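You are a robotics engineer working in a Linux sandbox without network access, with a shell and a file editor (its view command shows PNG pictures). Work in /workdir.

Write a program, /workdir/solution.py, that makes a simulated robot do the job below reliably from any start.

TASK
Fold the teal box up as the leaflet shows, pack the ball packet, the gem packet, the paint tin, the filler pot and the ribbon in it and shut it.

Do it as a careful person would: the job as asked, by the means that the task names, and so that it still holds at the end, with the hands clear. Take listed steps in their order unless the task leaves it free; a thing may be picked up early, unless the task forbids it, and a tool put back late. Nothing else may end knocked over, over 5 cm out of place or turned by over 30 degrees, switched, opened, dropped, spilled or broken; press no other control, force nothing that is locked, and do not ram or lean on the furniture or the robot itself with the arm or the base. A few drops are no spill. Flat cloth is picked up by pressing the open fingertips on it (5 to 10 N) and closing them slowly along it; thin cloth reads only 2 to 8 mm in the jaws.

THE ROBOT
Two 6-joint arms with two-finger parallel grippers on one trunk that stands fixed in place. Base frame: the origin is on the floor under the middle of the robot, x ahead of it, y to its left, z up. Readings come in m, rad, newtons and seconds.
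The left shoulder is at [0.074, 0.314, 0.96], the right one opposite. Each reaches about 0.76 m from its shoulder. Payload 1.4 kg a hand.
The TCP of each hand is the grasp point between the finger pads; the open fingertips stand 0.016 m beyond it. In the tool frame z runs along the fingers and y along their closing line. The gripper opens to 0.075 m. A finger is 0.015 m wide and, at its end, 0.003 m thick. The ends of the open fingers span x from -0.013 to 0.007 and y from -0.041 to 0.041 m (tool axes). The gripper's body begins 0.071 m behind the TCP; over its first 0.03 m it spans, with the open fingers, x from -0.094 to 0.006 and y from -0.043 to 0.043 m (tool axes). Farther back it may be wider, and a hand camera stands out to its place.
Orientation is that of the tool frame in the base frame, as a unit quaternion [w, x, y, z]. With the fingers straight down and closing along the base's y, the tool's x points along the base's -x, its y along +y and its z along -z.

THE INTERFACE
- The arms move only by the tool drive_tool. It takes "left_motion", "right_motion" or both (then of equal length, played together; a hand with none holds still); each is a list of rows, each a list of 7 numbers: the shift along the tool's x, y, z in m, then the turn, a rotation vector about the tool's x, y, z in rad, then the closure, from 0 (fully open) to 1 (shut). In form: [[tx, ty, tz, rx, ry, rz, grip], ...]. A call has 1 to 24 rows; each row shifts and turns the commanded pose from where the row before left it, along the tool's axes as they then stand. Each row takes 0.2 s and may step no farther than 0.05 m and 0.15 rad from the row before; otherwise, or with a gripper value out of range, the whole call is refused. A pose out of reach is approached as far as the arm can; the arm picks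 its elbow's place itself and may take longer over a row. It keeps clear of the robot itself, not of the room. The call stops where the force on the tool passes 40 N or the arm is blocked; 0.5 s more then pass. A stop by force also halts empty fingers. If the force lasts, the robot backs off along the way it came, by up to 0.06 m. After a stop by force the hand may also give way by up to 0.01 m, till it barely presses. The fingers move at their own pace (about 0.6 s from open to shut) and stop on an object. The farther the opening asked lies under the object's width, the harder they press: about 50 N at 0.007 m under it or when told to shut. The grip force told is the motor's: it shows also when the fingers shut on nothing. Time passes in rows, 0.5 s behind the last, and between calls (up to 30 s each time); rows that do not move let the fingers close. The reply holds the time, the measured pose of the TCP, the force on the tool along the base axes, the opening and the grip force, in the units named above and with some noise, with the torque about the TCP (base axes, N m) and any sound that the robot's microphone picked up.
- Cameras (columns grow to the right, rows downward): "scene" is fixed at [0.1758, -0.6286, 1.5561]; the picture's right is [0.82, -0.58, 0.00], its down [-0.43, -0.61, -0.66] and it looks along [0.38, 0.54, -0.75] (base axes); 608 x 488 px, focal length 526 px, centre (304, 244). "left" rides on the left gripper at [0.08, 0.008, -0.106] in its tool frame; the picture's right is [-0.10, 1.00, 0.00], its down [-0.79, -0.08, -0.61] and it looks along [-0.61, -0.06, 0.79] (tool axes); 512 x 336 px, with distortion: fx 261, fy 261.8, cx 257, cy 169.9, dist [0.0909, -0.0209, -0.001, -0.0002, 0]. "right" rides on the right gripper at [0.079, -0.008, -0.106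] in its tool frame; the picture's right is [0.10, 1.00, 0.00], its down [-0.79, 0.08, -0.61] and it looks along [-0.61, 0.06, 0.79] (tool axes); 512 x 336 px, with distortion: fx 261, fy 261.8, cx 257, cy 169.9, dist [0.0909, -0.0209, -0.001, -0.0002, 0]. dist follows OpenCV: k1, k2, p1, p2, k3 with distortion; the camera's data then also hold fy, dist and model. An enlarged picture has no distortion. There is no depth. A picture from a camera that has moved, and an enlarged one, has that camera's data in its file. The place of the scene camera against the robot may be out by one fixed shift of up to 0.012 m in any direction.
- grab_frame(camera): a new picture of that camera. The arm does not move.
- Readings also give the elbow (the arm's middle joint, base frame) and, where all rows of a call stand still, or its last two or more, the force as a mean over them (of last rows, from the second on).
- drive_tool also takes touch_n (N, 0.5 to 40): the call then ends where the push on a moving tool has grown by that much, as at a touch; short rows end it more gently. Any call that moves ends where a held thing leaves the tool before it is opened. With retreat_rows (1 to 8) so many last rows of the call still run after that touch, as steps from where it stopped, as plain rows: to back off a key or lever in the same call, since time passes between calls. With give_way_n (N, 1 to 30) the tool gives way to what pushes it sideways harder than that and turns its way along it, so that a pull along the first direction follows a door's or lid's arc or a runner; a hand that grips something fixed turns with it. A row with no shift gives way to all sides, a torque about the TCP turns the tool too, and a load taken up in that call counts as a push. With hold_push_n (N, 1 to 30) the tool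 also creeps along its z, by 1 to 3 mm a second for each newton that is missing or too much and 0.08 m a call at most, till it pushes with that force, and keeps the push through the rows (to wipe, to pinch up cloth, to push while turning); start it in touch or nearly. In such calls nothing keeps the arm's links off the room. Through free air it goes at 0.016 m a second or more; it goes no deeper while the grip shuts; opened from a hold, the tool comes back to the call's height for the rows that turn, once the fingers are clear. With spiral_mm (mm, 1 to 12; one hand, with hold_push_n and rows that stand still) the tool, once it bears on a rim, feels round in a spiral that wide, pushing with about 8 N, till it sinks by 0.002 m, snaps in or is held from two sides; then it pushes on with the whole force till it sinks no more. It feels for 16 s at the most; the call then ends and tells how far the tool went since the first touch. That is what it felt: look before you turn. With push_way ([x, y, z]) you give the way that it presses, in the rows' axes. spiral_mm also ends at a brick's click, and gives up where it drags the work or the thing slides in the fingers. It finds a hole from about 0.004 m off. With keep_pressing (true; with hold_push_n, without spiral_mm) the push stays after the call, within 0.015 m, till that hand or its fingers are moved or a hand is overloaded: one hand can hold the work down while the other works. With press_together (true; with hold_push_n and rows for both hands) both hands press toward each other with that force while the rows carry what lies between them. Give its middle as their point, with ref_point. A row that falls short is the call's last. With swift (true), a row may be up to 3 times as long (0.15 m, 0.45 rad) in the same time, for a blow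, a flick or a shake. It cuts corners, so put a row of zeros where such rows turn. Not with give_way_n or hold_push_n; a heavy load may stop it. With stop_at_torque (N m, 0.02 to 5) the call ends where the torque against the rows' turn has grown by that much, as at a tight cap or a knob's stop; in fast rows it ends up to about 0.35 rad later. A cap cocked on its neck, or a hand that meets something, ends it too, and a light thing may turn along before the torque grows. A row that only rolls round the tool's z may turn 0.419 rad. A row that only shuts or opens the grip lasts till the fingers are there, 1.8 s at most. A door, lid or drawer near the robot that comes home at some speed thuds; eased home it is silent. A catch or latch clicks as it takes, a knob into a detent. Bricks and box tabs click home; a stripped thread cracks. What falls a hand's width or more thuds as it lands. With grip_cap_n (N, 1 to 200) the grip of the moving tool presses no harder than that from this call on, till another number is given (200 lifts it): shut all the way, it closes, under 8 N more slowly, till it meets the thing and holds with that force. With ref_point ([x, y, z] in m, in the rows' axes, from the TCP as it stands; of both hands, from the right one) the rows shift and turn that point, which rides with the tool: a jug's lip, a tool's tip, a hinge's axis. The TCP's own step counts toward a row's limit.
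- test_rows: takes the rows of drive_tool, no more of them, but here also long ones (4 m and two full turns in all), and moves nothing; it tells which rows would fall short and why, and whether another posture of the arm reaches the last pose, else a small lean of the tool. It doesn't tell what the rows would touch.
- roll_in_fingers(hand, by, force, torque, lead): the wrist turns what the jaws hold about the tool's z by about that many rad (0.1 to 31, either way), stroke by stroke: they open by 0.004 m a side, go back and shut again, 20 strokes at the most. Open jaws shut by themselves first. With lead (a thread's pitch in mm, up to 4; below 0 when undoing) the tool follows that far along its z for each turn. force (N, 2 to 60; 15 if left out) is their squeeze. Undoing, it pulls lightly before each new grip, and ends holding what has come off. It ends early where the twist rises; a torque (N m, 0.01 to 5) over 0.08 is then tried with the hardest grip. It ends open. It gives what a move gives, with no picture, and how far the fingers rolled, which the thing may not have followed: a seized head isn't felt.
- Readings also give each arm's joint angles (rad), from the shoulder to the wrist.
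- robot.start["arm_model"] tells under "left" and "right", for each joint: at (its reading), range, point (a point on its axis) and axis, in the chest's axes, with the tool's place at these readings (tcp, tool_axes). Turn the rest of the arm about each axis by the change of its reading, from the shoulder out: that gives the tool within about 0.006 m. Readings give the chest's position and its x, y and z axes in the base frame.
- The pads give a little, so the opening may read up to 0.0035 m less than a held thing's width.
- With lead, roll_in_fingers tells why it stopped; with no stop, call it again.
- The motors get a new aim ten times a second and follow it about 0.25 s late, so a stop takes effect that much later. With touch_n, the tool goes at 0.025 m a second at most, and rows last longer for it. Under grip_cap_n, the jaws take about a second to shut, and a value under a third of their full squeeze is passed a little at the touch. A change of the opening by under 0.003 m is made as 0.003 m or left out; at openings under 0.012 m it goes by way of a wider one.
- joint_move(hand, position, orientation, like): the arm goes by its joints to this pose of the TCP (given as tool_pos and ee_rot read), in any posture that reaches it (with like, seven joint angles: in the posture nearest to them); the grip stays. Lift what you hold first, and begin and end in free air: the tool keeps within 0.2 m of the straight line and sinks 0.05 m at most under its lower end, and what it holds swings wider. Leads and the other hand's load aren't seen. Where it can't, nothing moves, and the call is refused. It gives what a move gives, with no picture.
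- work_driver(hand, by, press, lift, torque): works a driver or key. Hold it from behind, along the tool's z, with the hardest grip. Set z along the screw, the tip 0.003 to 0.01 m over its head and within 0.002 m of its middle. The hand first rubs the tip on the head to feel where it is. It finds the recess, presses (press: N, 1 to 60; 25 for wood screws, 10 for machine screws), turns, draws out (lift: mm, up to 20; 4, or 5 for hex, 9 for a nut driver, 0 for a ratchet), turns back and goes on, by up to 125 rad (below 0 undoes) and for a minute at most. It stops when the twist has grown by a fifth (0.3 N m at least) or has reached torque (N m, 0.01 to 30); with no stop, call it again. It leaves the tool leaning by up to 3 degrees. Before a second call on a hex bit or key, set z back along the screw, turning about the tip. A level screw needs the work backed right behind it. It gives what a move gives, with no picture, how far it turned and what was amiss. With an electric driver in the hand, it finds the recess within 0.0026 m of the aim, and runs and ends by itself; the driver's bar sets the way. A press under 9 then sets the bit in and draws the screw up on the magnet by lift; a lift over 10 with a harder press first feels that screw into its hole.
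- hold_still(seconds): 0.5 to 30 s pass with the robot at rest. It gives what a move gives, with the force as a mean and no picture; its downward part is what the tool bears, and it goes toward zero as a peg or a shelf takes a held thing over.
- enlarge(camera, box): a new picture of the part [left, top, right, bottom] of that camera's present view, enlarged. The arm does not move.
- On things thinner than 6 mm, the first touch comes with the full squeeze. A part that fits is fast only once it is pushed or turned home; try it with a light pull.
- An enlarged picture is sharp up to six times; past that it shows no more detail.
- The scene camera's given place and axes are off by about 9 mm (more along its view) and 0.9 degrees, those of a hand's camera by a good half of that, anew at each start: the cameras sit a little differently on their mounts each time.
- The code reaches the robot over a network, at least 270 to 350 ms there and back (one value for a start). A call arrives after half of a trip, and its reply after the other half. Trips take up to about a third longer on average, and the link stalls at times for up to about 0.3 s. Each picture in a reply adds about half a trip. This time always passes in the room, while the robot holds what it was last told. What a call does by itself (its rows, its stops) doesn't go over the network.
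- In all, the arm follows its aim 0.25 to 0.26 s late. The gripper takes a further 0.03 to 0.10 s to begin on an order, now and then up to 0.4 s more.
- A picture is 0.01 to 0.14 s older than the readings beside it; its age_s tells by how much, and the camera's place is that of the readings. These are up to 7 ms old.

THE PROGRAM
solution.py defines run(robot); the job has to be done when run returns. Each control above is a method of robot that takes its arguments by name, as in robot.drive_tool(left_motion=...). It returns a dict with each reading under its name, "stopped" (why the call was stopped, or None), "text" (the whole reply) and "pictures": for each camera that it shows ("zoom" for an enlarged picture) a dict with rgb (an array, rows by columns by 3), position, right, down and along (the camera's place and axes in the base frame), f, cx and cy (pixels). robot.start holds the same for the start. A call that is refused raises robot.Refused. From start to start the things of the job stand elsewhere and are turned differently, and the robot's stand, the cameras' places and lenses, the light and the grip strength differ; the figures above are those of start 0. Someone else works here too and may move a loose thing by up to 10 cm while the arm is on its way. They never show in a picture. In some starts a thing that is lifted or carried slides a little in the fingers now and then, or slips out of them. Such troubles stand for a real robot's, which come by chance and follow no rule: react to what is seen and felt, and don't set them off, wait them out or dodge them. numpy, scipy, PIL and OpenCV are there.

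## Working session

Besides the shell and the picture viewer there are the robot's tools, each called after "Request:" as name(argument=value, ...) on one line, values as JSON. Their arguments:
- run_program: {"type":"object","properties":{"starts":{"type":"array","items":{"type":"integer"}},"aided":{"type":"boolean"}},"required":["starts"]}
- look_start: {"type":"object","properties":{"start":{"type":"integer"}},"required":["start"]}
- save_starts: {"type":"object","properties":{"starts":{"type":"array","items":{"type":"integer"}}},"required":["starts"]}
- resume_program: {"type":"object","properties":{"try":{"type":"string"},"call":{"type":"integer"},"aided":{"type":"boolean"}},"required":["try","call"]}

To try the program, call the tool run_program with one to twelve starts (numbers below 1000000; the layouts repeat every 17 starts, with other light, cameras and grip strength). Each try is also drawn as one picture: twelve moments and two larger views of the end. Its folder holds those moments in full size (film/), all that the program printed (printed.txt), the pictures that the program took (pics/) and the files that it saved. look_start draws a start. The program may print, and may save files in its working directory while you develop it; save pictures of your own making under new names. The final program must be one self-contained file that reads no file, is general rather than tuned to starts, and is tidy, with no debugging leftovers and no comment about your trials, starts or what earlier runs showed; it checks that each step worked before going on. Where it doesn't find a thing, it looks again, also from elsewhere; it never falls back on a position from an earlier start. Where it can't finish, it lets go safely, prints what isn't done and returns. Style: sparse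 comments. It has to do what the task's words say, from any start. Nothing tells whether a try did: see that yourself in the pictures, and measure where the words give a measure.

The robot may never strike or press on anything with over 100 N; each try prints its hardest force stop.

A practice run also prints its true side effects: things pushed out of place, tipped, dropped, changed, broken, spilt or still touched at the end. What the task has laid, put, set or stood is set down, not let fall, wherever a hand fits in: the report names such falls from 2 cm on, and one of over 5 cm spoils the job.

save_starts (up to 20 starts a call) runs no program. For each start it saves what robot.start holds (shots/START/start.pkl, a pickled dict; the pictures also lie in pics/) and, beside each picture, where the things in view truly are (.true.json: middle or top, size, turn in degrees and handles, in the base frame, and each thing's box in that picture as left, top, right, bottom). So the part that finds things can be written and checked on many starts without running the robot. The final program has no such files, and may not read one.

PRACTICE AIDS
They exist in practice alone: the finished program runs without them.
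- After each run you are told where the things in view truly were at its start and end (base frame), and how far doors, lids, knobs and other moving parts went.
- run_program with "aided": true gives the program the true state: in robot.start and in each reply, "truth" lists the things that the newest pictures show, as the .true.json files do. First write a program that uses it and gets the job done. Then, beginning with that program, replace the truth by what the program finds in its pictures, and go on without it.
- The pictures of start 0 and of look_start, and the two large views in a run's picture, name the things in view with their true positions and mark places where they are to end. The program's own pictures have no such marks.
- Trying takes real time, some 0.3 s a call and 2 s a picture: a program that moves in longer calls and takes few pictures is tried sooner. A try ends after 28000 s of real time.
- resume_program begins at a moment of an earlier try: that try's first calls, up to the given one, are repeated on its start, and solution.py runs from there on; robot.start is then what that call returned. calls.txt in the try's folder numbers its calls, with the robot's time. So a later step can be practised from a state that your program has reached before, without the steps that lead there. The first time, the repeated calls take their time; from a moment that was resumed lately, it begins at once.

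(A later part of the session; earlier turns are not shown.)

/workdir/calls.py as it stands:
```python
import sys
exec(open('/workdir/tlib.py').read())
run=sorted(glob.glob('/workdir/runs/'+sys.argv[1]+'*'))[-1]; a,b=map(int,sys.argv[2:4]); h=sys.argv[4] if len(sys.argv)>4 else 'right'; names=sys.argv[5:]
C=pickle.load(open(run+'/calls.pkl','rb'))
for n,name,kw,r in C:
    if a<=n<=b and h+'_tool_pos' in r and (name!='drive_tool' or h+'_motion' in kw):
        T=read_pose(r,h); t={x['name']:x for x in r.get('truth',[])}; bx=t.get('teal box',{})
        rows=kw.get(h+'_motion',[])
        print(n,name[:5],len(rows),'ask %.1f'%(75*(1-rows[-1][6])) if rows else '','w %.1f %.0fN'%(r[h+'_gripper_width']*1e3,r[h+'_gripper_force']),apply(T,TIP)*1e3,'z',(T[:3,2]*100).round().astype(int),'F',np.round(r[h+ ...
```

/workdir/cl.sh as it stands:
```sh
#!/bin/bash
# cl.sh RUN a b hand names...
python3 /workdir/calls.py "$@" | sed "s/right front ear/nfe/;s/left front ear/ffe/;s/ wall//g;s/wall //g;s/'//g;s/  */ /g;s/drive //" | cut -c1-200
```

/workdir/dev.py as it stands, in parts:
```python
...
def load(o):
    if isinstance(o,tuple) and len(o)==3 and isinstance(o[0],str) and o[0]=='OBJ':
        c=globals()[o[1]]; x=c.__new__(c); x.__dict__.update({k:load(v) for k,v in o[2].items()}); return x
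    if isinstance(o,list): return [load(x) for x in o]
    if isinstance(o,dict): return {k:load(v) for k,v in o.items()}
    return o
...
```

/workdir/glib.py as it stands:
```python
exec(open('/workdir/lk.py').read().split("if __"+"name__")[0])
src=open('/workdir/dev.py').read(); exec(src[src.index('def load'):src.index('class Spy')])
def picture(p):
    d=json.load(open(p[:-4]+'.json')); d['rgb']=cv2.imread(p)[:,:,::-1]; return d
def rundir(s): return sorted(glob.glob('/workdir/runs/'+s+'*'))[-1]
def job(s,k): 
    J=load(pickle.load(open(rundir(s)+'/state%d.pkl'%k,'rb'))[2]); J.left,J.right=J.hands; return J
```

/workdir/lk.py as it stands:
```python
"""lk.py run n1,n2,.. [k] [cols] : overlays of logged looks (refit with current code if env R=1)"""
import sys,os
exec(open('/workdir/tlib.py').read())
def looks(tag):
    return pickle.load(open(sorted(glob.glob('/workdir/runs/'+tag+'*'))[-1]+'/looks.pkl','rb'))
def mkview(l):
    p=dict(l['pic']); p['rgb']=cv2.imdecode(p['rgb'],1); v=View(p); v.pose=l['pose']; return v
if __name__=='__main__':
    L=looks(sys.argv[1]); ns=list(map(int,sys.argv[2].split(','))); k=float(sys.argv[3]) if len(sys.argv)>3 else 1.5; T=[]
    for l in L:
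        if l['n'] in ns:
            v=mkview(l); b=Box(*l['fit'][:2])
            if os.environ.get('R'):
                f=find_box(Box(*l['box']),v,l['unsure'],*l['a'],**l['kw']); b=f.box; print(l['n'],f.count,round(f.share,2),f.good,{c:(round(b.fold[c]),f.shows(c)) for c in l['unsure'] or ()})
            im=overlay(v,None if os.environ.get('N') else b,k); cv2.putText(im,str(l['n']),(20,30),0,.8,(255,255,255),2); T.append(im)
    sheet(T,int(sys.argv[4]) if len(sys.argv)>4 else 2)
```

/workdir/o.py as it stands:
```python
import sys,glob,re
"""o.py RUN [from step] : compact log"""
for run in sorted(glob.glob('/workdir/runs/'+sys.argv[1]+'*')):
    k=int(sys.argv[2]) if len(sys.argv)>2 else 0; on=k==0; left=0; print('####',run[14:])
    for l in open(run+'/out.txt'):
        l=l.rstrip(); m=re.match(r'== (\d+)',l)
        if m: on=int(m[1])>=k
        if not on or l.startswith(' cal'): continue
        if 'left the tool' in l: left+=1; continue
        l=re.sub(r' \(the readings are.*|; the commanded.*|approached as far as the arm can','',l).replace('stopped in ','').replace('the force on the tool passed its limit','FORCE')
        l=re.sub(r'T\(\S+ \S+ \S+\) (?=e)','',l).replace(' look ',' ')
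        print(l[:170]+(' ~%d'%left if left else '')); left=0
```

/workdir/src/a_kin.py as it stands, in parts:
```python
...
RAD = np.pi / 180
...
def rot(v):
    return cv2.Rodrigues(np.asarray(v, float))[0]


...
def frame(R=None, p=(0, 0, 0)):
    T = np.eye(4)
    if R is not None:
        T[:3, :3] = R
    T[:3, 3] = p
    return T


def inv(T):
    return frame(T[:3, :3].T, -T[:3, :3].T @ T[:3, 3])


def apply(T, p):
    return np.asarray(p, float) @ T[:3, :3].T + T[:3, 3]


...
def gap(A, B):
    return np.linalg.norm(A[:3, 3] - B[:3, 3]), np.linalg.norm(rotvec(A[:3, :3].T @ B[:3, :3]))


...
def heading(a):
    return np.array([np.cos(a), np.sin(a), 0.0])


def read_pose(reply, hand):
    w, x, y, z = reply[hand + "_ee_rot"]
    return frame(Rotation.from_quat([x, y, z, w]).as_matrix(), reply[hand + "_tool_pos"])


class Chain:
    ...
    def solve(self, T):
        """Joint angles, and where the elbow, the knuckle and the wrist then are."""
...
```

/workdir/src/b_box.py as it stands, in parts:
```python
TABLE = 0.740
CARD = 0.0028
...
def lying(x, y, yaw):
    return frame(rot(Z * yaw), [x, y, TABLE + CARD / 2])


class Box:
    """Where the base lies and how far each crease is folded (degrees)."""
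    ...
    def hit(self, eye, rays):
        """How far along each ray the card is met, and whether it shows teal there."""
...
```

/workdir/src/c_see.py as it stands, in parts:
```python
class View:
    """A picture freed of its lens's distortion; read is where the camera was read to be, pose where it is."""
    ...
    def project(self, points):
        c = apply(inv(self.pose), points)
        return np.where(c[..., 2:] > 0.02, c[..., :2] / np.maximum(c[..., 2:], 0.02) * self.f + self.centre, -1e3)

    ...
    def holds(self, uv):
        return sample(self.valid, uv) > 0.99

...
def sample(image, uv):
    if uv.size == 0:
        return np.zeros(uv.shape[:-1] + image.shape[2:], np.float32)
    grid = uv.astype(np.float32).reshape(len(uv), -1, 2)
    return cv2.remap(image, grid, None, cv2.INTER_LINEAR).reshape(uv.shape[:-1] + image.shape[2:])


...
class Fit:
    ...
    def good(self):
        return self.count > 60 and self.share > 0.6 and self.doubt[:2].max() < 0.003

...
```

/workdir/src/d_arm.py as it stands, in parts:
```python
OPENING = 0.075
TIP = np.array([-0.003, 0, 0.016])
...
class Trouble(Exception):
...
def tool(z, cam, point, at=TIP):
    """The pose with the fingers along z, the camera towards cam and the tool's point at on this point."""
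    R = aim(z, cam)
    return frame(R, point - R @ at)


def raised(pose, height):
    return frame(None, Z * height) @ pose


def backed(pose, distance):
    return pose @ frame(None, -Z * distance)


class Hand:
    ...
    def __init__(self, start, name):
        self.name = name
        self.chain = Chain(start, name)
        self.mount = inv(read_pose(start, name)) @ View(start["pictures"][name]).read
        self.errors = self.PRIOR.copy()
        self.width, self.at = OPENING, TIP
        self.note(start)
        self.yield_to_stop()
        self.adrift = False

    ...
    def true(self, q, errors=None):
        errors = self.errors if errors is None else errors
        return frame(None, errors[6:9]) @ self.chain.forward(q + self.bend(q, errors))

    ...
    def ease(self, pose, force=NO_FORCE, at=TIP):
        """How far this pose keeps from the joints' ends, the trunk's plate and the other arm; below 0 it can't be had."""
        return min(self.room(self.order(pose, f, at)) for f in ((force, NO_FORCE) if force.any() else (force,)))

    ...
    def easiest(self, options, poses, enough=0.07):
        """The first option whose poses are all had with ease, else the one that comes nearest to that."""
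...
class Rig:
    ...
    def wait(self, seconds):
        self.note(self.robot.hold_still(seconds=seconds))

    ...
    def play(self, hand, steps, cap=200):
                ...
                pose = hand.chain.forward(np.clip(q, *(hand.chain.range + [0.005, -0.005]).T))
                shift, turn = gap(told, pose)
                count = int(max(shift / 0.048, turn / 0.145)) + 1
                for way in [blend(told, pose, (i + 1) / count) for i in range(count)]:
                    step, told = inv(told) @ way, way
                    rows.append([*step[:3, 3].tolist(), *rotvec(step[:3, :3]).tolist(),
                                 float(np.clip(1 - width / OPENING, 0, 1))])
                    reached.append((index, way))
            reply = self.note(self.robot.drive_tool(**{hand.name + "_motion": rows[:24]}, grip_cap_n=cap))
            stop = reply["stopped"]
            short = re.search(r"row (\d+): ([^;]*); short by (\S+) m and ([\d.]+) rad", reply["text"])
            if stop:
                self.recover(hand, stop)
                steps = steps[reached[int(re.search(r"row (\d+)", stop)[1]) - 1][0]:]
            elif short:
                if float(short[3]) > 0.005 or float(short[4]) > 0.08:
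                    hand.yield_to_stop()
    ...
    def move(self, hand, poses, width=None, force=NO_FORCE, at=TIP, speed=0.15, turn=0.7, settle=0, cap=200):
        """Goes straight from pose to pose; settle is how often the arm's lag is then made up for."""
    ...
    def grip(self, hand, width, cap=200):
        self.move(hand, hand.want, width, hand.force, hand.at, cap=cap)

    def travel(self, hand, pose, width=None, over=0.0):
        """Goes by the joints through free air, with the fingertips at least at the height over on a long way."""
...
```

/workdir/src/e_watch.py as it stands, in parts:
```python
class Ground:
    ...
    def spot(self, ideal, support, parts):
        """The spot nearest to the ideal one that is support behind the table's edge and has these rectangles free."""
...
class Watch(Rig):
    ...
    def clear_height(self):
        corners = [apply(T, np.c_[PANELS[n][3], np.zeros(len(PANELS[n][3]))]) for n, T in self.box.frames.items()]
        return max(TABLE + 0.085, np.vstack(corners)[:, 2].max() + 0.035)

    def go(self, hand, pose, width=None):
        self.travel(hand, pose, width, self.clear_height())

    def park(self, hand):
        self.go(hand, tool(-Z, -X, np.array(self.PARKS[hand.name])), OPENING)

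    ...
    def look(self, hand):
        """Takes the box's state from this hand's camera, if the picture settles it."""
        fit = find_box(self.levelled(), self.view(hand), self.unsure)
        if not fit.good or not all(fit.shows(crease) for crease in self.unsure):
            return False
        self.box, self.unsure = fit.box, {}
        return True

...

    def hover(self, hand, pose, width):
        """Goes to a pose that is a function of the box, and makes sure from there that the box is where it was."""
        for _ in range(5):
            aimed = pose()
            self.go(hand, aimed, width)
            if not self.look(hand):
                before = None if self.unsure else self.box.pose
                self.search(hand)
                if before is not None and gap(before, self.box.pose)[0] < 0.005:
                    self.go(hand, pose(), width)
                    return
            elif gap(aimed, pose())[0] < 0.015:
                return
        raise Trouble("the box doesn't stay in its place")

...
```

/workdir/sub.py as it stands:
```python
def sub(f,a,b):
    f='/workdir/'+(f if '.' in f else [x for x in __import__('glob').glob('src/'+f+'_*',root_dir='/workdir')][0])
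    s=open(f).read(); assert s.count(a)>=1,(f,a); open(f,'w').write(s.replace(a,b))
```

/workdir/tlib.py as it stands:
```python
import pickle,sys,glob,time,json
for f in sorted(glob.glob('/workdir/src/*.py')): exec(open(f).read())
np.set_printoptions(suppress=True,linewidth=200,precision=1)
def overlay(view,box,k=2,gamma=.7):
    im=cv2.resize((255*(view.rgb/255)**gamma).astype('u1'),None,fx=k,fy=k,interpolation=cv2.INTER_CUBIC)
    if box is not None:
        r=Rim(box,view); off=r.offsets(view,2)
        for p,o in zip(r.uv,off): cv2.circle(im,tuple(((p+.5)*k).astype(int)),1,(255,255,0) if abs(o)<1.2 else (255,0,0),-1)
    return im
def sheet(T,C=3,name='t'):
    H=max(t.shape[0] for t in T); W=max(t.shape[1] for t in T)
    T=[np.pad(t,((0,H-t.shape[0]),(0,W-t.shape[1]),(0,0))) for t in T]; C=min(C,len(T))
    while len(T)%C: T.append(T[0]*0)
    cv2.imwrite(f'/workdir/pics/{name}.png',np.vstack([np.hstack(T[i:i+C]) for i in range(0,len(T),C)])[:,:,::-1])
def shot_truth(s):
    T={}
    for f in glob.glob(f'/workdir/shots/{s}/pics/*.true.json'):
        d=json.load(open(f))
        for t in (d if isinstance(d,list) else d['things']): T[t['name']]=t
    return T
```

```bash
cd /workdir && ./cl.sh 068_start3 463 473 left "front wall"; ./cl.sh 068_start7 404 420 left "front wall"; python3 - <<'E'
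exec(open('/workdir/glib.py').read())
for run in ('068_start3','068_start7','068_start5','068_start12'):
    C=pickle.load(open(rundir(run)+'/calls.pkl','rb')); n0=pickle.load(open(rundir(run)+'/state8.pkl','rb'))[0]; J=job(run,8); h=J.left
    out=[]
    for n,name,kw,r in C:
        t={x['name']:x for x in r.get('truth',[])}.get('teal box')
        if n0<n<n0+200 and t and 'left_tool_pos' in r and n%9==0:
            T=h.true(h.chain.solve(read_pose(r,'left'))[0]); out.append('%d:%d z%.0f F%.0f'%(n,t['tilt'],(apply(T,TIP)[2]-TABLE)*1e3,r['left_ft_force'][2]))
    print(run,'  '.join(out))
E
```

```text
465 24 ask 12.0 w 11.7 0N [448.1 138.9 854.6] z [ 27 -58 -77] F [2 0 1] [0.367, -0.186, 0.741] {}
466 15 ask 12.0 w 11.7 0N [331.3 -56.9 835.2] z [ -6 -87 -50] F [1 0 0] [0.367, -0.186, 0.741] {front: 89.6}
467 2 ask 12.0 w 11.7 0N [327.9 -69.5 797.6] z [ -7 -87 -50] F [-2 2 2] [0.367, -0.186, 0.741] {front: 89.6}
468 1 ask 12.0 w 11.7 0N [327.3 -70.7 797.1] z [ -7 -87 -50] F [0 1 1] [0.367, -0.186, 0.741] {front: 89.6}
469 3 ask 12.0 w 11.7 0N [327.5 -84.4 797.1] z [ -7 -86 -50] F [-2 0 0] [0.367, -0.186, 0.741] {front: 89.6}
470 2 ask 12.0 w 11.7 0N [327.5 -84.6 787.1] z [ -7 -86 -50] F [-3 2 3] [0.367, -0.186, 0.741] {front: 89.6}
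471 3 ask 12.0 w 11.2 0N [325.4 -72.3 759.7] z [ -4 -82 -57] F [-4 3 9] [0.367, -0.187, 0.741] {front: 89.6}
406 24 ask 12.0 w 12.3 0N [369.3 132. 901.9] z [ 10 -81 -57] F [-1 1 0] [0.386, -0.023, 0.741] {front: 89.5}
407 8 ask 12.0 w 12.3 0N [341.2 90. 841. ] z [ 0 -88 -48] F [0 1 2] [0.386, -0.023, 0.741] {front: 89.5}
408 2 ask 12.0 w 12.3 0N [340.9 74.1 806.1] z [ 0 -89 -46] F [0 1 1] [0.386, -0.023, 0.741] {front: 89.5}
409 1 ask 12.0 w 12.3 0N [338.3 73.8 801.5] z [ -1 -88 -47] F [-1 -1 -2] [0.386, -0.023, 0.741] {front: 89.5}
410 1 ask 12.0 w 12.3 0N [338.2 74. 801.5] z [ -2 -88 -47] F [-2 1 -1] [0.386, -0.023, 0.741] {front: 89.5}
411 3 ask 12.0 w 12.3 0N [339.9 61.9 803. ] z [ -1 -88 -47] F [3 0 0] [0.386, -0.023, 0.741] {front: 89.5}
412 1 ask 12.0 w 12.3 0N [337.7 61.5 802. ] z [ -2 -89 -46] F [0 1 1] [0.386, -0.023, 0.741] {front: 89.5}
413 2 ask 12.0 w 12.3 0N [338.2 60.6 794.9] z [ -1 -89 -46] F [0 0 2] [0.386, -0.023, 0.741] {front: 89.5}
414 3 ask 12.0 w 13.2 4N [338. 61.2 791.5] z [ -1 -88 -47] F [2 1 8] [0.386, -0.023, 0.741] {front: 89.5}
068_start3 468:0 z59 F1  477:17 z22 F7  486:22 z21 F6  495:20 z21 F7  504:19 z21 F8  513:21 z21 F8  522:22 z218 F-0  531:0 z60 F1  540:0 z50 F12  549:0 z49 F10  558:0 z49 F12  567:0 z49 F11  576:0 z48 F12  585:0 z47 F11  594:0 z47 F10  603:0 z217 F-1  612:0 z219 F-0  621:0 z219 F0  630:0 z58 F-3  639:0 z50 F12  648:0 z50 F10  657:0 z50 F10
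068_start7 405:0 z219 F-0  414:0 z48 F8  423:0 z48 F11  432:0 z48 F10  441:0 z48 F11  450:0 z48 F11  459:0 z48 F10  468:0 z48 F10  477:0 z48 F10  486:0 z48 F11  504:0 z48 F12  513:0 z48 F11  522:0 z48 F12  540:0 z48 F12  549:0 z47 F11  567:0 z47 F12  585:0 z8 F2  594:0 z7 F2  603:0 z7 F2
068_start5 522:0 z49 F10  531:0 z49 F9  540:0 z49 F10  558:0 z48 F10  567:0 z48 F11  576:0 z48 F10  585:0 z48 F10  594:0 z48 F11  603:0 z48 F11  612:0 z48 F10  621:0 z48 F12  639:0 z48 F11  648:0 z48 F12  657:0 z48 F10  666:0 z48 F11  675:0 z48 F12  684:0 z48 F11  693:0 z48 F12  702:0 z48 F12  711:0 z48 F11
068_start12 468:1 z219 F-0  477:0 z60 F0  486:0 z48 F12  495:0 z48 F10  513:0 z48 F10  522:0 z46 F11  531:0 z46 F11  540:0 z46 F10  549:0 z46 F9  558:0 z46 F11  567:0 z46 F10  585:1 z52 F0  594:0 z8 F2  603:0 z8 F2  612:0 z8 F3  621:0 z8 F2  630:0 z8 F2  639:0 z8 F2  648:0 z8 F3  657:1 z8 F2
```

```bash
cd /workdir && python3 o.py 068_start7 8 | cut -c1-170 | sed -n 12,24p;  ./cl.sh 068_start7 567 586 left "front wall"; python3 o.py 068_start12 8 | cut -c1-170 | sed -n 5,16p
```

```text
 #533 r n134 0.96 UNSHOWN e(3 -11 -0.8 z-0.4) back 0/? nw 14/20
 #535 r n182 0.77 e(2 -12 -0.9 z0.9) back 1/? nw 20/20
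 #558 r n95 0.95 e(3 -10 -0.4 z0.4) back -0/? nw 56/56 ~1
 #576 r n97 0.96 e(3 -12 -0.8 z-0.4) back 1/? nw 93/93
 #593 r n161 0.96 e(2 -11 -0.8 z-0.5) back 1/? flap 1/1
 #610 r n159 0.95 e(2 -11 -0.8 z-0.2) back 1/? flap 1/1
 #626 r n159 0.95 e(2 -11 -0.9 z-0.4) back 1/? flap -0/1
 #643 r n162 0.96 e(1 -11 -1.1 z-0.2) back 1/? flap 1/0
 #660 r n160 0.96 e(1 -11 -1.3 z-0.1) back 1/? flap 1/1
 #677 r n161 0.94 e(1 -11 -1.3 z-0.3) back 1/? flap 1/1
 #693 r n162 0.95 e(1 -11 -1.3 z-0.3) back 2/? flap 0/1
 #709 r n158 0.94 e(0 -10 -1.4 z-0.4) back 2/? flap 3/3
 #726 r n161 0.94 e(1 -10 -0.4 z-0.6) back 2/? flap 3/4
570 hold_ 0 w 13.2 5N [339.3 61.5 790.1] z [ 0 -87 -49] F [-1 1 13] [0.394, -0.026, 0.742] {front: 89.6}
 #504 r n214 0.82 UNSHOWN e(-2 -2 -0.5 z-0.4) back 5/? fw 72/?
 #506 r n190 0.94 e(-3 -5 -0.6 z1.5) back -0/? fw -2/?
 #524 r n107 0.91 e(-0 -5 -0.6 z0.8) back 0/? fw 18/19
 #541 r n94 0.87 e(-0 -6 -0.3 z0.8) back 1/? fw 76/76
 #559 r n166 0.91 e(-1 -7 -0.7 z0.3) back 1/? fw 93/93
 #576 r n109 0.92 e(-0 -6 -0.3 z0.9) back -1/? nw 18/21
 #597 r n100 0.95 e(-1 -4 -0.4 z1.0) back -0/? nw 68/68 ~1
 #616 r n106 0.96 e(-1 -7 -0.7 z0.3) back 1/? nw 90/90
 #633 r n168 0.90 e(-0 -6 -0.3 z-1.7) back 1/? flap -1/1
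 #649 r n169 0.90 e(-1 -5 -0.3 z-1.3) back 1/? flap -1/1
 #664 r n167 0.88 e(-1 -5 -0.7 z-1.1) back 1/? flap 1/1
 #679 r n167 0.87 e(-1 -6 -0.9 z-1.2) back 1/? flap 0/1
```

```bash
cd /workdir && (python3 /tmp/slots.py 3 25 > /tmp/s1.txt &  python3 /tmp/slots.py 4 25 > /tmp/s2.txt; wait); cat /tmp/s1.txt /tmp/s2.txt; cat runs/053_start7/printed.txt runs/053_start7/out.txt 2>/dev/null | cut -c1-200 | tail -32
```

```text
3.4
[[ 38.2  26.3 178.5  17.4   6.7  99.    5.3]
 [-41.6  -4.2 181.6  15.3  14.6  27.6   7.9]
 [-30.3  41.   88.4  10.8   5.1   5.4   5.5]
 [-26.8 -51.1  88.5  25.    5.5   6.3   6.9]
 [ 30.4 -22.3  97.8  25.    5.8   6.8  20.6]] [0 0]
-0.2
[[ 16.   36.9  87.4  18.8   9.6  99.   10.8]
 [-42.   -3.  189.3  17.5   7.2   8.2   5.6]
 [ 49.1 -59.  180.3  23.    0.5  52.4   0.5]
 [-25.3 -49.2  89.9  22.6   6.3   7.4   8.8]
 [ 25.6 -10.8  98.1  24.5   5.2   5.3  25.4]] [1 0]
3.1
[[-14.7 -52.3  90.4  25.    6.1  99.    9.5]
 [  1.9  17.3 188.5  17.8  10.6  24.3  26.4]
 [ 43.4 -33.4 169.6  25.    5.9   6.7   7.1]
 [-44.   12.4 184.1  11.3   8.6   5.3   5. ]
 [ 44.4  28.3 182.7  22.4   4.    4.9   6.6]] [1 1]
2.6
[[-46.8 -19.8 179.4  17.3   8.6  99.    5.9]
 [ -0.1 -26.7 173.1  18.4   9.3   7.4  30.5]
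 [-33.5  38.5  82.7  24.9   3.2   6.9   8. ]
 [ 28.4  37.6  87.6  11.    4.3  15.4   7.4]
 [ 43.3 -30.5 179.2  21.4   5.7   4.7   7.7]] [1 1]
  twisted #9 right err [ 1.2 -3.1  1. ] w 2.2 52.4 [-2.1, 0.7, -0.7] [0.416, -0.077, 0.742] -180.0 0 {'flap': 36.8, 'lid': -1.9, 'far wing': 91.6, 'near wing': 85.7, 'back': 26.9, 'top': 81.1, 'front'
  free #13 right err [ 0.2 -1.8  6.7] w 30.2 0.0 [-2.7, -0.2, -1.7] [0.417, -0.077, 0.741] -180.0 0 {'flap': 66.3, 'lid': -1.9, 'far wing': 91.6, 'near wing': 85.6, 'top': 81.1, 'front': 89.5, 'inner'
  touch #18 left err [-0.6  1.4 -0.7] w 12.0 0.0 [-0.7, 1.4, 0.5] [0.416, -0.078, 0.741] -179.0 0 {'top': 81.1, 'front': 89.5, 'inner': 98.1, 'flap': 66.3, 'lid': -1.9, 'near wing': 85.6, 'far wing': 
  steady #20 left err [-1.2  1.2  0.3] w 12.9 4.5 [3.2, -0.1, 7.1] [0.415, -0.079, 0.741] -179.0 0 {'top': 81.1, 'front': 89.5, 'inner': 98.1, 'flap': 66.3, 'lid': -1.9, 'near wing': 85.6, 'far wing':
  behind #25 right err [ 1.7 -0.8  2.8] w 75.0 0.1 [-4.6, 0.9, -0.7] [0.415, -0.079, 0.741] -179.0 0 {'flap': 66.3, 'top': 81.1, 'front': 89.6, 'inner': 98.1, 'lid': -1.9, 'near wing': 85.6, 'far wing
  (89, 20, 35) #27 right err [0.2 0.  0.7] w 75.0 0.1 [-3.0, -1.5, 0.2] [0.415, -0.079, 0.742] -179.0 0 {'flap': 66.3, 'top': 81.1, 'front': 89.6, 'inner': 98.1, 'lid': 16.7, 'near wing': 85.6}
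  (89, 62, 5, 0.035) #29 right err [-0.3  2.7 -3.1] w 75.0 0.2 [1.3, 1.4, 2.7] [0.415, -0.079, 0.741] -179.0 0 {'flap': 66.3, 'top': 81.1, 'front': 89.5, 'inner': 98.1, 'lid': 58.9, 'near wing': 87.7}
  (62, 0, 70, 0.032)0.064 #33 right err [0.4 0.4 2.2] w 64.1 0.2 [-8.3, -4.8, 0.0] [0.415, -0.079, 0.741] -179.0 0 {'flap': 73.9, 'top': 81.1, 'front': 89.6, 'inner': 98.1, 'lid': 60.8, 'far wing': 91
  (63, -4, 85, 0.028)0.055 #37 right err [-2.2 -0.1  2.2] w 55.2 0.2 [-1.6, -1.0, 0.5] [0.415, -0.079, 0.741] -179.0 0 {'flap': 87.4, 'top': 81.1, 'front': 89.6, 'inner': 98.0, 'lid': 63.7, 'far wing'
  (65, -6, 100, 0.026)0.051 #41 right err [-0.3  1.1  1.9] w 51.0 0.8 [-7.9, -5.4, 0.4] [0.415, -0.079, 0.741] -179.0 0 {'flap': 95.8, 'top': 81.1, 'front': 89.6, 'inner': 98.0, 'lid': 69.2, 'far wing
  (68, -8, 112, 0.025)0.049 #45 right err [-1.1  1.6  0.8] w 48.2 1.5 [0.8, 2.0, 1.6] [0.415, -0.079, 0.741] -179.0 0 {'flap': 101.6, 'top': 81.1, 'front': 89.6, 'inner': 98.0, 'lid': 73.0, 'far wing'
  (73, -8, 114, 0.024)0.055 #49 right err [0.2 0.8 1.2] w 54.3 0.9 [-7.6, -2.6, 0.8] [0.415, -0.079, 0.741] -179.0 0 {'flap': 105.5, 'top': 81.1, 'front': 89.5, 'inner': 98.0, 'lid': 77.2, 'far wing':
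  (77, -10, 112, 0.02)0.050 #53 right err [ 0.4 -1.3  2.9] w 50.7 1.2 [-2.4, -0.8, 2.3] [0.415, -0.079, 0.741] -179.0 0 {'flap': 112.9, 'top': 81.1, 'front': 89.5, 'inner': 98.0, 'lid': 80.4, 'far win
  (89, 79, -5, 0.052) #56 right err [ 2.3 -3.8  0.1] w 74.8 0.5 [7.0, 3.8, 0.3] [0.415, -0.079, 0.741] -179.0 0 {'flap': 93.3, 'top': 81.1, 'front': 89.5, 'inner': 98.0, 'lid': 79.8, 'near wing': 87.9
  (89, 81, 10, 0.052) #59 right err [ 3.  -1.2  0.2] w 74.8 0.4 [2.4, 1.2, 1.4] [0.415, -0.079, 0.741] -179.0 0 {'flap': 95.0, 'top': 81.1, 'front': 89.5, 'inner': 98.0, 'lid': 80.8, 'near wing': 87.9
  (89, 86, 15, 0.052) #62 right err [ 2.4 -0.3  1.7] w 74.8 0.1 [2.2, 0.8, 0.7] [0.415, -0.079, 0.741] -179.0 0 {'top': 81.1, 'flap': 93.6, 'front': 89.5, 'inner': 98.0, 'lid': 85.8, 'near wing': 88.0
  (90, 90, 15, 0.052) #65 right err [0.2 0.2 2.1] w 74.8 0.1 [-2.3, -1.2, 1.5] [0.415, -0.079, 0.741] -179.0 0 {'top': 81.1, 'front': 89.5, 'flap': 89.3, 'inner': 98.0, 'lid': 91.0, 'near wing': 88.0,
  (90, 92, 15, 0.052) #68 right err [-0.2  0.9  0.2] w 74.8 0.0 [0.1, -0.6, 1.8] [0.415, -0.079, 0.741] -179.0 0 {'top': 81.1, 'front': 89.5, 'inner': 98.0, 'flap': 88.2, 'lid': 92.0, 'near wing': 88.
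  off #70 right err [-0.1 -1.3  8.8] w 74.8 0.0 [-1.2, 0.1, -0.6] [0.415, -0.079, 0.741] -179.0 0 {'top': 81.1, 'front': 89.5, 'flap': 87.8, 'inner': 98.0, 'near wing': 88.0, 'lid': 91.8, 'far wing': 
  later #73 right err [-0.4 -0.8  7.7] w 74.8 0.1 [0.5, -0.2, -0.1] [0.415, -0.079, 0.742] -179.0 0 {'top': 81.1, 'front': 89.5, 'inner': 98.0, 'flap': 87.9, 'lid': 91.8, 'near wing': 88.0, 'far wing'
  later #74 right err [-0.5 -0.5  7. ] w 74.8 0.0 [-1.0, 0.7, -0.5] [0.415, -0.079, 0.742] -179.0 0 {'top': 81.1, 'front': 89.5, 'inner': 98.0, 'flap': 87.9, 'lid': 91.8, 'near wing': 88.0, 'far wing'
```

```bash
cd /workdir && cat > src/h_pack.py <<'E'


COLOURS = {"white": (34, 33.5, 32.5), "purple": (32, 21, 47), "yellow": (47, 39, 14), "pink": (40, 28, 32),
           "wood": (42, 34, 24), "teal": (17, 42, 41)}
BOARD = TABLE + 0.008


def colour_mask(rgb, colour):
    shares = 100 * rgb / (rgb.sum(-1, keepdims=True) + 1)
    misses = (shares[..., None, :] - np.array(list(COLOURS.values()))) ** 2 @ [1, 2, 1]
    return misses.argmin(-1) == list(COLOURS).index(colour)


class Block:
    """An upright block, or a cylinder if it has no width; its pose is the middle of its bottom."""

    def __init__(self, length, width, height, pose=None):
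        self.size = np.array([length, width or length, height]) / 1000
        self.radius = 0 if width else self.size[0] / 2
        self.pose = pose

    def beside(self, points):
        q = np.abs(points[..., :2]) - self.size[:2] / 2 + self.radius
        return np.linalg.norm(q.clip(0), axis=-1) + q.max(-1).clip(None, 0) - self.radius

    def distance(self, points):
        points = apply(inv(self.pose), points)
        return np.maximum(self.beside(points), points[..., 2] - self.size[2])

    def outline(self):
        ways = np.array([heading(a) for a in np.arange(16) * np.pi / 8])
        return (ways if self.radius else (1.5 * ways).clip(-1, 1)) * self.size / 2


class Item(Block):
    """A thing to pack; slot is its x, y and turn in the box, rim the edge of its top that has another colour."""

    def __init__(self, name, size, colour, slot, rim=0.0):
        super().__init__(*size)
        self.name, self.colour, self.rim = name, colour, rim
        self.slot = frame(rot(Z * slot[2] * RAD), [slot[0] / 1000, slot[1] / 1000, CARD / 2])

    def seek(self, view, box, near, span):
        """The pose, in the plane of near and within span of it, at which the view shows the item's top, or None."""
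        cell = 0.001 if span < 0.05 else 0.0025
        steps = np.arange(-round((span + 0.045) / cell), round((span + 0.045) / cell) + 1) * cell
        grid = np.stack(np.broadcast_arrays(steps[:, None], steps, self.size[2]), -1)
        points = apply(near, grid)
        uv = view.project(points)
        rgb, seen = sample(view.rgb, uv), view.holds(uv)
        seen[seen] = box.hit(view.eye, points[seen] - view.eye)[0] > 0.97
        value = np.float32(rgb.max(-1) * colour_mask(rgb, self.colour) * seen)
        value = cv2.morphologyEx(value, cv2.MORPH_CLOSE, np.ones((2 * int(0.003 / cell) + 1,) * 2))
        brightest = np.maximum(cv2.dilate(value, np.ones((int(0.03 / cell),) * 2)), 0.5 * np.percentile(view.rgb.max(-1), 90))
        top = (10 * (value / brightest - 0.68)).clip(-1, 1) * seen
        edge = round(span / cell)
        best, most = None, 0.72
        for yaw in [0] if self.radius else np.arange(-90, 90, 2 if span < 0.05 else 9) * RAD:
            depth = -self.beside(grid[edge:-edge, edge:-edge] @ rot(Z * yaw)) - self.rim
            kernel = (depth / 0.002).clip(-1, 1) * (depth > -0.007)
            kernel = np.float32(kernel / np.where(kernel > 0, 2 * kernel.clip(0).sum(), 2 * (-kernel).clip(0).sum()))
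            agree, shown = (cv2.matchTemplate(np.float32(image), k, cv2.TM_CCORR)
                            for image, k in ((top, kernel), (seen, np.abs(kernel))))
            agree = np.where(shown > 0.7, agree / np.maximum(shown, 0.7) - 0.1 * (1 - shown), 0)
            if agree.max() > most:
                most = agree.max()
                shift = (np.array(np.unravel_index(agree.argmax(), agree.shape)) - edge) * cell
                best = near @ frame(rot(Z * yaw), [*shift, 0])
        self.score = most
        return best

    def on_wood(self, view):
        around = apply(self.pose, self.outline() * 1.5)
        return colour_mask(sample(view.rgb, view.project(around)), "wood").mean() > 0.6


def hand_hull(width):
    """Points on the fingers, the gripper's body and the camera, with the jaws this wide."""
    fingers = [(x, side * (500 * width + y), 16 - d) for d in range(0, 72, 7) for x in np.linspace(-13 - 0.93 * d, 7, 5)
               for y in (0, 3 + 0.325 * d) for side in (-1, 1)]
    body = itertools.product(np.linspace(-94, 6, 6), (-43, 0, 43), [-71])
    camera = itertools.product((60, 97), (-20, 20), (-93, -118))
    return np.array([*fingers, *body, *camera]) / 1000


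class Packer(Builder):
    """Packs the things with the left hand."""

    PAD = TIP - 0.004 * Z
    WALLS = ((2.8, 170, 53, 81.5, 0), (2.8, 170, 53, -81.5, 0), (164, 10, 54, 0, 83), (164, 2.8, 50, 0, -83.5))

    def __init__(self, robot):
        super().__init__(robot)
        self.items = [Item("ball packet", (58, 40, 21), "white", (38, 26, 0)),
                      Item("gem packet", (46, 34, 18), "purple", (-42, -4, 0)),
                      Item("paint tin", (45, None, 21), "white", (-30, 41, 0), 0.0035),
                      Item("filler pot", (48, None, 21), "yellow", (-27, -51, 0)),
                      Item("ribbon", (44, None, 18), "pink", (30, -27, 0))]
        self.seats = {}

    def obstacles(self, item):
        for other in self.items:
            if other.name in self.seats:
                other.pose = self.box.pose @ self.seats[other.name]
        walls = [Block(*size, self.box.pose @ frame(None, [x / 1000, y / 1000, 0])) for *size, x, y in self.WALLS]
        return walls + [other for other in self.items if other is not item and other.pose is not None]

    def clearance(self, item, points):
        near = [block for block in self.obstacles(item) if block.distance(points.reshape(-1, 3)[::17]).min() < 0.06]
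        return np.min([block.distance(points).min(-1) for block in near] + [np.ones(points.shape[:-2])], 0)

    def margin(self, points):
        """How far these points keep from where the wings, the flap and the back ears are to be."""
        x, y, _ = np.moveaxis(apply(inv(self.box.pose), points), -1, 0)
        return np.minimum(0.073 - np.abs(x), np.minimum(0.069 - y, y + 0.082)).min(-1)

    def packed(self, item):
        if item.name not in self.seats:
            return False
        others = self.obstacles(item)[len(self.WALLS):]
        outline = apply(item.pose, item.outline())
        return self.margin(outline) > -0.002 and all(other.distance(outline).min() > -0.004 for other in others)

    def reaching(self, point, bearing, tilt, roll=0):
        """The hand with its pads at the point, its camera towards the bearing and its top tilted that way."""
        cam = heading(bearing)
        return tool(-Z - np.tan(tilt * RAD) * cam + np.tan(roll * RAD) * np.cross(Z, cam), cam, point, self.PAD)

    def spot_item(self, item, view, near, span):
        """Takes an item's place from a view, be it in the box, on the board or on the table."""
        pose = item.seek(view, self.box, frame(None, [*near[:2], BOARD]), span)
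        if pose is None:
            return False
        item.pose = pose
        boxed = self.margin(pose[None, :3, 3]) > -0.005
        height = self.box.pose[2, 3] + CARD / 2 if boxed else TABLE if item.on_wood(view) else BOARD
        pose = item.seek(view, self.box, frame(None, [*pose[:2, 3], height]), 0.012)
        if pose is None:
            return False
        item.pose = pose
        self.seats.pop(item.name, None)
        if boxed:
            self.seats[item.name] = inv(self.box.pose) @ pose
        return True

    def overview(self, wanted):
        """Looks over the table and into the box until these items are seen."""
        hand, wanted = self.left, list(wanted)
        x, y, _ = self.box.spot
        stations = [(0.36, 0.22), (0.38, 0.10), (0.38, 0.34), (0.46, 0.2), (0.29, 0.2), (x - 0.03, y + 0.03), (x - 0.05, y - 0.03)]
        for station, turn in [(station, turn) for turn in (0, -0.9) for station in stations]:
            point = np.array([*station, TABLE + 0.17])
            poses = [self.reaching(point, self.inward(point) + turn, tilt) for tilt in (-10, 0, 10, 20, 30)]
            self.go(hand, hand.easiest(poses, lambda pose: [pose]), 0)
            view = self.view(hand)
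            for item in list(wanted):
                near, span = ((0.48, 0.15), 0.28) if item.pose is None else (item.pose[:2, 3], 0.28 if turn else 0.15)
                if self.spot_item(item, view, near, span):
                    wanted.remove(item)
            if not wanted:
                return
        raise Trouble(f"the {wanted[0].name} isn't to be seen")

    def inward(self, point):
        x, y, _ = self.left.chain.point[0] - point
        return np.arctan2(y, x)

    def inspect(self, item):
        """Looks at an item from as steeply above as the arm allows."""
        point = item.pose[:3, 3]
        poses = [backed(self.reaching(point, self.inward(point) + turn, tilt), 0.115)
                 for tilt in (0, 8, 16, 24, 32) for turn in (0, -0.8, 0.8, -1.5)]
        poses = [raised(pose, max(0, TABLE + 0.085 - pose[2, 3])) for pose in poses]
        self.travel(self.left, self.left.easiest(poses, lambda pose: [pose]), OPENING, TABLE + 0.085)
        if self.margin(point[None]) > -0.04:
            self.look(self.left)
        if not self.spot_item(item, self.view(self.left), point, 0.04):
            self.overview([item])

    def plan_pick(self, item):
        """The hand's pose, the item's width in the jaws and their opening."""
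        middle = apply(item.pose, Z * item.size[2] / 2)
        yaw = np.arctan2(item.pose[1, 0], item.pose[0, 0])
        options = []
        for turn, tilt, roll in itertools.product(range(0, 360, 15 if item.radius else 90), (18, 26, 10, 34, 0), (0, -10, 10)):
            pose, across = self.reaching(middle, yaw + turn * RAD, tilt, roll), item.size[0 if turn % 180 else 1]
            cost = 0.0001 * abs(tilt - 20) + 0.0004 * abs(roll) + 0.4 * (across - item.size[1])
            cost -= 0.001 * np.cos(yaw + turn * RAD - self.inward(middle))
            for width in (min(OPENING, across + 0.022), across + 0.009):
                room = self.clearance(item, apply(pose, hand_hull(width)))
                options.append((cost - min(room, 0.006) - 0.4 * (width - across), pose, across, width))
        for _, pose, across, width in sorted(options, key=lambda option: option[0]):
            if min(self.left.ease(T) for T in (pose, backed(pose, 0.08), raised(pose, 0.075))) > 0.03:
                return pose, across, width
        raise Trouble(f"the {item.name} is out of reach")

    def plan_place(self, item, hold, across):
        """The hand's pose that sets the item down near its slot, with room for the fingers; hold is the item in the hand."""
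        steps = np.arange(-0.104, 0.105, 0.004)
        places = apply(self.box.pose, item.slot[:3, 3] + [(x, y, 0) for x in steps for y in steps])
        places = places[self.margin(places[:, None]) > item.size[1] / 2]
        away = np.linalg.norm(apply(inv(self.box.pose @ item.slot), places), axis=1)
        picked, options = np.arctan2(hold[0, 2], -hold[2, 2]) / RAD, []
        for bearing, tilt in itertools.product(np.arange(45, 226, 15) * RAD + self.box.spot[2], (10, 17, 24)):
            if abs(tilt - picked) > 17:
                continue
            pose = self.reaching(np.zeros(3), bearing, tilt)
            outline = apply(pose @ hold, item.outline())
            shift = -np.r_[outline[:, :2].mean(0), outline[:, 2].min()]
            feet = places[:, None] + (outline + shift) * [1, 1, 0]
            room = np.minimum(self.margin(feet) + 0.002, self.clearance(item, feet))
            free = np.flatnonzero(room > 0)
            if len(free):
                hull = apply(pose, hand_hull(across + 0.008)) + shift
                room = np.minimum(room[free], self.clearance(item, places[free, None] + hull)).clip(None, 0.007)
                turned = 0 if item.radius else abs((inv(self.box.pose @ item.slot) @ pose @ hold)[1, 0])
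                costs = 0.2 * away[free] + 0.008 * turned + 0.00008 * abs(tilt - picked) - room - 3 * room.clip(None, 0)
                options += [(costs[i], frame(None, places[free[i]] + shift) @ pose) for i in np.argsort(costs)[:6]]
        for _, pose in sorted(options, key=lambda option: option[0]):
            if min(self.left.ease(pose), self.left.ease(raised(pose, 0.07))) > 0.03:
                return pose
        raise Trouble(f"there is no room for the {item.name}")

    def pick(self, item):
        """Gives the hand's pose as it closed on the item, and the item's width in the jaws."""
        hand = self.left
        for _ in range(5):
            pose, across, width = self.plan_pick(item)
            seen, above = item.pose, backed(pose, 0.085)
            self.travel(hand, raised(above, max(0, TABLE + 0.075 - above[2, 3])), OPENING, TABLE + 0.085)
            if not self.spot_item(item, self.view(hand), seen[:3, 3], 0.03):
                self.overview([item])
            elif gap(seen, item.pose)[0] < 0.012:
                pose, across, width = self.plan_pick(item)
                if gap(pose, above)[1] < 0.3:
                    break
        else:
            raise Trouble(f"the {item.name} doesn't stay in its place")
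        self.move(hand, backed(pose, 0.03), width, speed=0.08, settle=2)
        self.move(hand, pose, speed=0.05, settle=1)
        hand.cap = 9
        self.grip(hand, 0)
        self.wait(0.5)
        return pose, across

    def holding(self, across):
        return abs(self.left.opening - across) < 0.007

    def set_down(self, pose, across):
        hand = self.left
        self.move(hand, raised(pose, 0.03), speed=0.06, settle=2)
        if not self.holding(across):
            raise Trouble("the thing has slipped")
        self.move(hand, raised(pose, 0.009), speed=0.03)
        if hand.pose[2, 3] > pose[2, 3] + 0.016:
            raise Trouble("something is in the way")
        self.move(hand, raised(pose, -0.001), speed=0.03, settle=1)
        self.grip(hand, across + 0.008)
        self.move(hand, raised(pose, 0.03), speed=0.05)

    def transfer(self, item):
        hand = self.left
        origin, across = self.pick(item)
        hold = inv(origin) @ item.pose
        try:
            if not self.holding(across):
                raise Trouble("the fingers have missed")
            self.move(hand, raised(origin, 0.075), speed=0.08)
            self.hover(hand, lambda: raised(self.plan_place(item, hold, across), 0.072), 0, TABLE + 0.08)
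            view = self.view(hand)
            seen = item.seek(view, self.box, hand.pose @ hold, 0.02)
            if seen is not None:
                hold = inv(hand.pose) @ seen
            place = self.plan_place(item, hold, across)
            item.pose = frame(None, (place @ hold)[:3, 3])
            self.seats.pop(item.name, None)
            self.travel(hand, raised(place, 0.072), 0)
            self.set_down(place, across)
        except Trouble as trouble:
            print(f"Trouble with the {item.name}: {trouble}")
            if self.holding(across):
                item.pose = origin @ hold
                self.travel(hand, raised(origin, 0.075), 0, TABLE + 0.08)
                self.set_down(origin, across)
            else:
                self.grip(hand, min(OPENING, hand.opening + 0.008))
        finally:
            hand.cap = 200
        self.move(hand, raised(hand.want, max(0, TABLE + 0.09 - hand.want[2, 3])), speed=0.1)

    def pack(self):
        self.park(self.right)
        self.overview([item for item in self.items if item.name not in self.seats] or self.items[:1])
        for item in self.items * 2:
            for _ in range(5):
                if self.packed(item):
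                    break
                self.transfer(item)
                self.inspect(item)
        for item in self.items:
            self.inspect(item)
        loose = [item.name for item in self.items if not self.packed(item)]
        if loose:
            raise Trouble(f"the {loose[0]} doesn't lie in the box")
E
cat > /tmp/p3.py <<'E'
exec(open('/workdir/sub.py').read())
sub('d','self.width, self.at = OPENING, TIP\n','self.width, self.at, self.cap = OPENING, TIP, 200\n')
sub('d','grip_cap_n=cap))','grip_cap_n=min(cap, hand.cap)))')
sub('e','''    def go(self, hand, pose, width=None):
        self.travel(hand, pose, width, self.clear_height())''','''    def go(self, hand, pose, width=None, over=None):
        self.travel(hand, pose, width, over or self.clear_height())''')
sub('e','def hover(self, hand, pose, width):','def hover(self, hand, pose, width, over=None):')
sub('e','''            self.go(hand, aimed, width)
''','''            self.go(hand, aimed, width, over)
''')
sub('e','''                    self.go(hand, pose(), width)
''','''                    self.go(hand, pose(), width, over)
''')
sub('c','return self.count > 60 and self.share > 0.6 and self.doubt','return self.count > (40 if self.share > 0.85 else 60) and self.share > 0.6 and self.doubt')
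E
python3 /tmp/p3.py; cat > /tmp/t1.py <<'E'
exec(open('/workdir/glib.py').read())
class R: pass
r=R(); r.start=pickle.load(open('shots/7/start.pkl','rb')); P=Packer(r)
for run in ('068_start3','068_start5','068_start7','068_start12'):
    s=int(run.split('start')[1]); J=job(run,3); tr=shot_truth(s); P.box=Box(lying(.4,-.6,0))
    for f in sorted(glob.glob(rundir(run)+'/pics/*.png'))[:70]:
        cam=f.split('_')[-1][:-4]
        if cam=='scene': continue
        v=View(picture(f)); v.pose=getattr(J,cam).camera(v); out=[]
        if not any(v.holds(v.project(np.array([tr[i.name]['centre']])))[0] and np.linalg.norm(v.eye-tr[i.name]['centre'])<.42 for i in P.items): continue
        t0=time.time()
        for it in P.items:
            c=np.array(tr[it.name]['centre']); it.pose=None
            if P.spot_item(it,v,(.48,.15),.28):
                out.append('%s %s %.2f z%.0f %s'%(it.name[:3],((it.pose[:2,3]-c[:2])*1e3).round().astype(int),it.score,it.pose[2,3]*1e3-740,'' if it.radius else int((np.arctan2(it.pose[1,0],it.pose[0,0])/RAD-tr[it.name]['yaw']+90)%180-90)))
        if out: print(s,f[-13:-4],'%.1fs'%(time.time()-t0),' | '.join(out))
E
python3 /tmp/t1.py
```

```text
3 031_right 1.1s bal [12 -5] 0.99 z8 0 | gem [14 -6] 0.79 z8 0 | rib [14 -6] 0.98 z8 
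3 034_right 1.0s bal [13 -6] 0.99 z8 -2 | gem [15 -5] 0.99 z8 -2 | pai [17 -5] 0.87 z8  | rib [14 -5] 0.74 z8 
3 036_right 0.7s bal [10 -8] 0.97 z8 -2 | rib [ 11 -10] 0.99 z8 
3 /226_left 0.6s bal [-46  16] 0.84 z8 -88
3 /232_left 0.6s bal [ 12 -12] 0.99 z8 0 | rib [ 13 -13] 0.81 z8 
3 /288_left 0.6s bal [11 -9] 0.93 z8 0 | rib [ 12 -10] 0.97 z8 
3 294_right 0.8s bal [11 -9] 0.97 z8 -2 | pai [14 -6] 0.94 z8  | rib [10 -6] 0.78 z8 
3 306_right 0.7s bal [11 -7] 0.98 z8 0 | rib [13 -6] 0.97 z8 
3 310_right 0.7s bal [12 -9] 0.98 z8 0 | rib [ 14 -10] 0.96 z8 
3 /414_left 0.6s bal [ 14 -10] 0.98 z8 0
3 422_right 0.6s bal [11 -8] 0.98 z8 0
3 435_right 0.8s bal [11 -7] 0.99 z8 0 | pai [14 -5] 0.91 z8  | rib [12 -6] 0.99 z8 
5 /000_left 1.2s bal [14 -5] 1.00 z8 1 | gem [14 -5] 0.98 z8 1 | fil [13 -3] 0.98 z8  | rib [15 -4] 0.99 z8 
5 010_right 1.2s bal [10 -4] 0.78 z8 1 | pai [10 -5] 0.95 z8  | fil [12 -7] 0.90 z8  | rib [12 -4] 0.96 z8 
5 038_right 0.9s gem [18  2] 0.91 z8 -1 | pai [17  1] 0.72 z8  | rib [19  2] 0.99 z8 
5 041_right 0.5s fil [22 -1] 0.98 z8 
5 /353_left 0.5s pai [11 -7] 0.90 z8 
5 /362_left 0.5s pai [11 -6] 0.85 z8  | fil [12 -5] 0.86 z8 
5 /365_left 0.7s bal [ -11 -166] 0.76 z8 85 | pai [13 -7] 0.73 z8 
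5 /367_left 0.6s pai [14 -6] 0.85 z8  | fil [15 -4] 0.99 z8 
7 /000_left 1.3s bal [ 7 -8] 0.99 z8 -2 | gem [ 7 -9] 0.91 z8 -2 | pai [  5 -10] 0.84 z8  | fil [  5 -11] 0.96 z8  | rib [ 6 -9] 0.99 z8 
7 038_right 1.1s bal [  6 -10] 0.99 z8 0 | gem [  5 -12] 0.96 z8 -2
7 041_right 0.6s pai [  5 -13] 0.90 z8  | fil [  5 -16] 0.92 z8 
7 /243_left 0.5s rib [  8 -13] 0.93 z8 
7 /299_left 0.5s pai [  5 -13] 0.86 z8 
7 367_right 0.6s rib [  4 -10] 0.92 z8 
7 380_right 1.0s bal [ 140 -330] 0.77 z8 -70 | gem [  6 -13] 0.82 z8 0 | rib [  6 -10] 0.98 z8 
12 039_right 0.8s bal [ 4 -2] 0.98 z8 1
12 042_right 0.6s fil [ 4 -2] 0.85 z8  | rib [ 4 -3] 0.98 z8 
```

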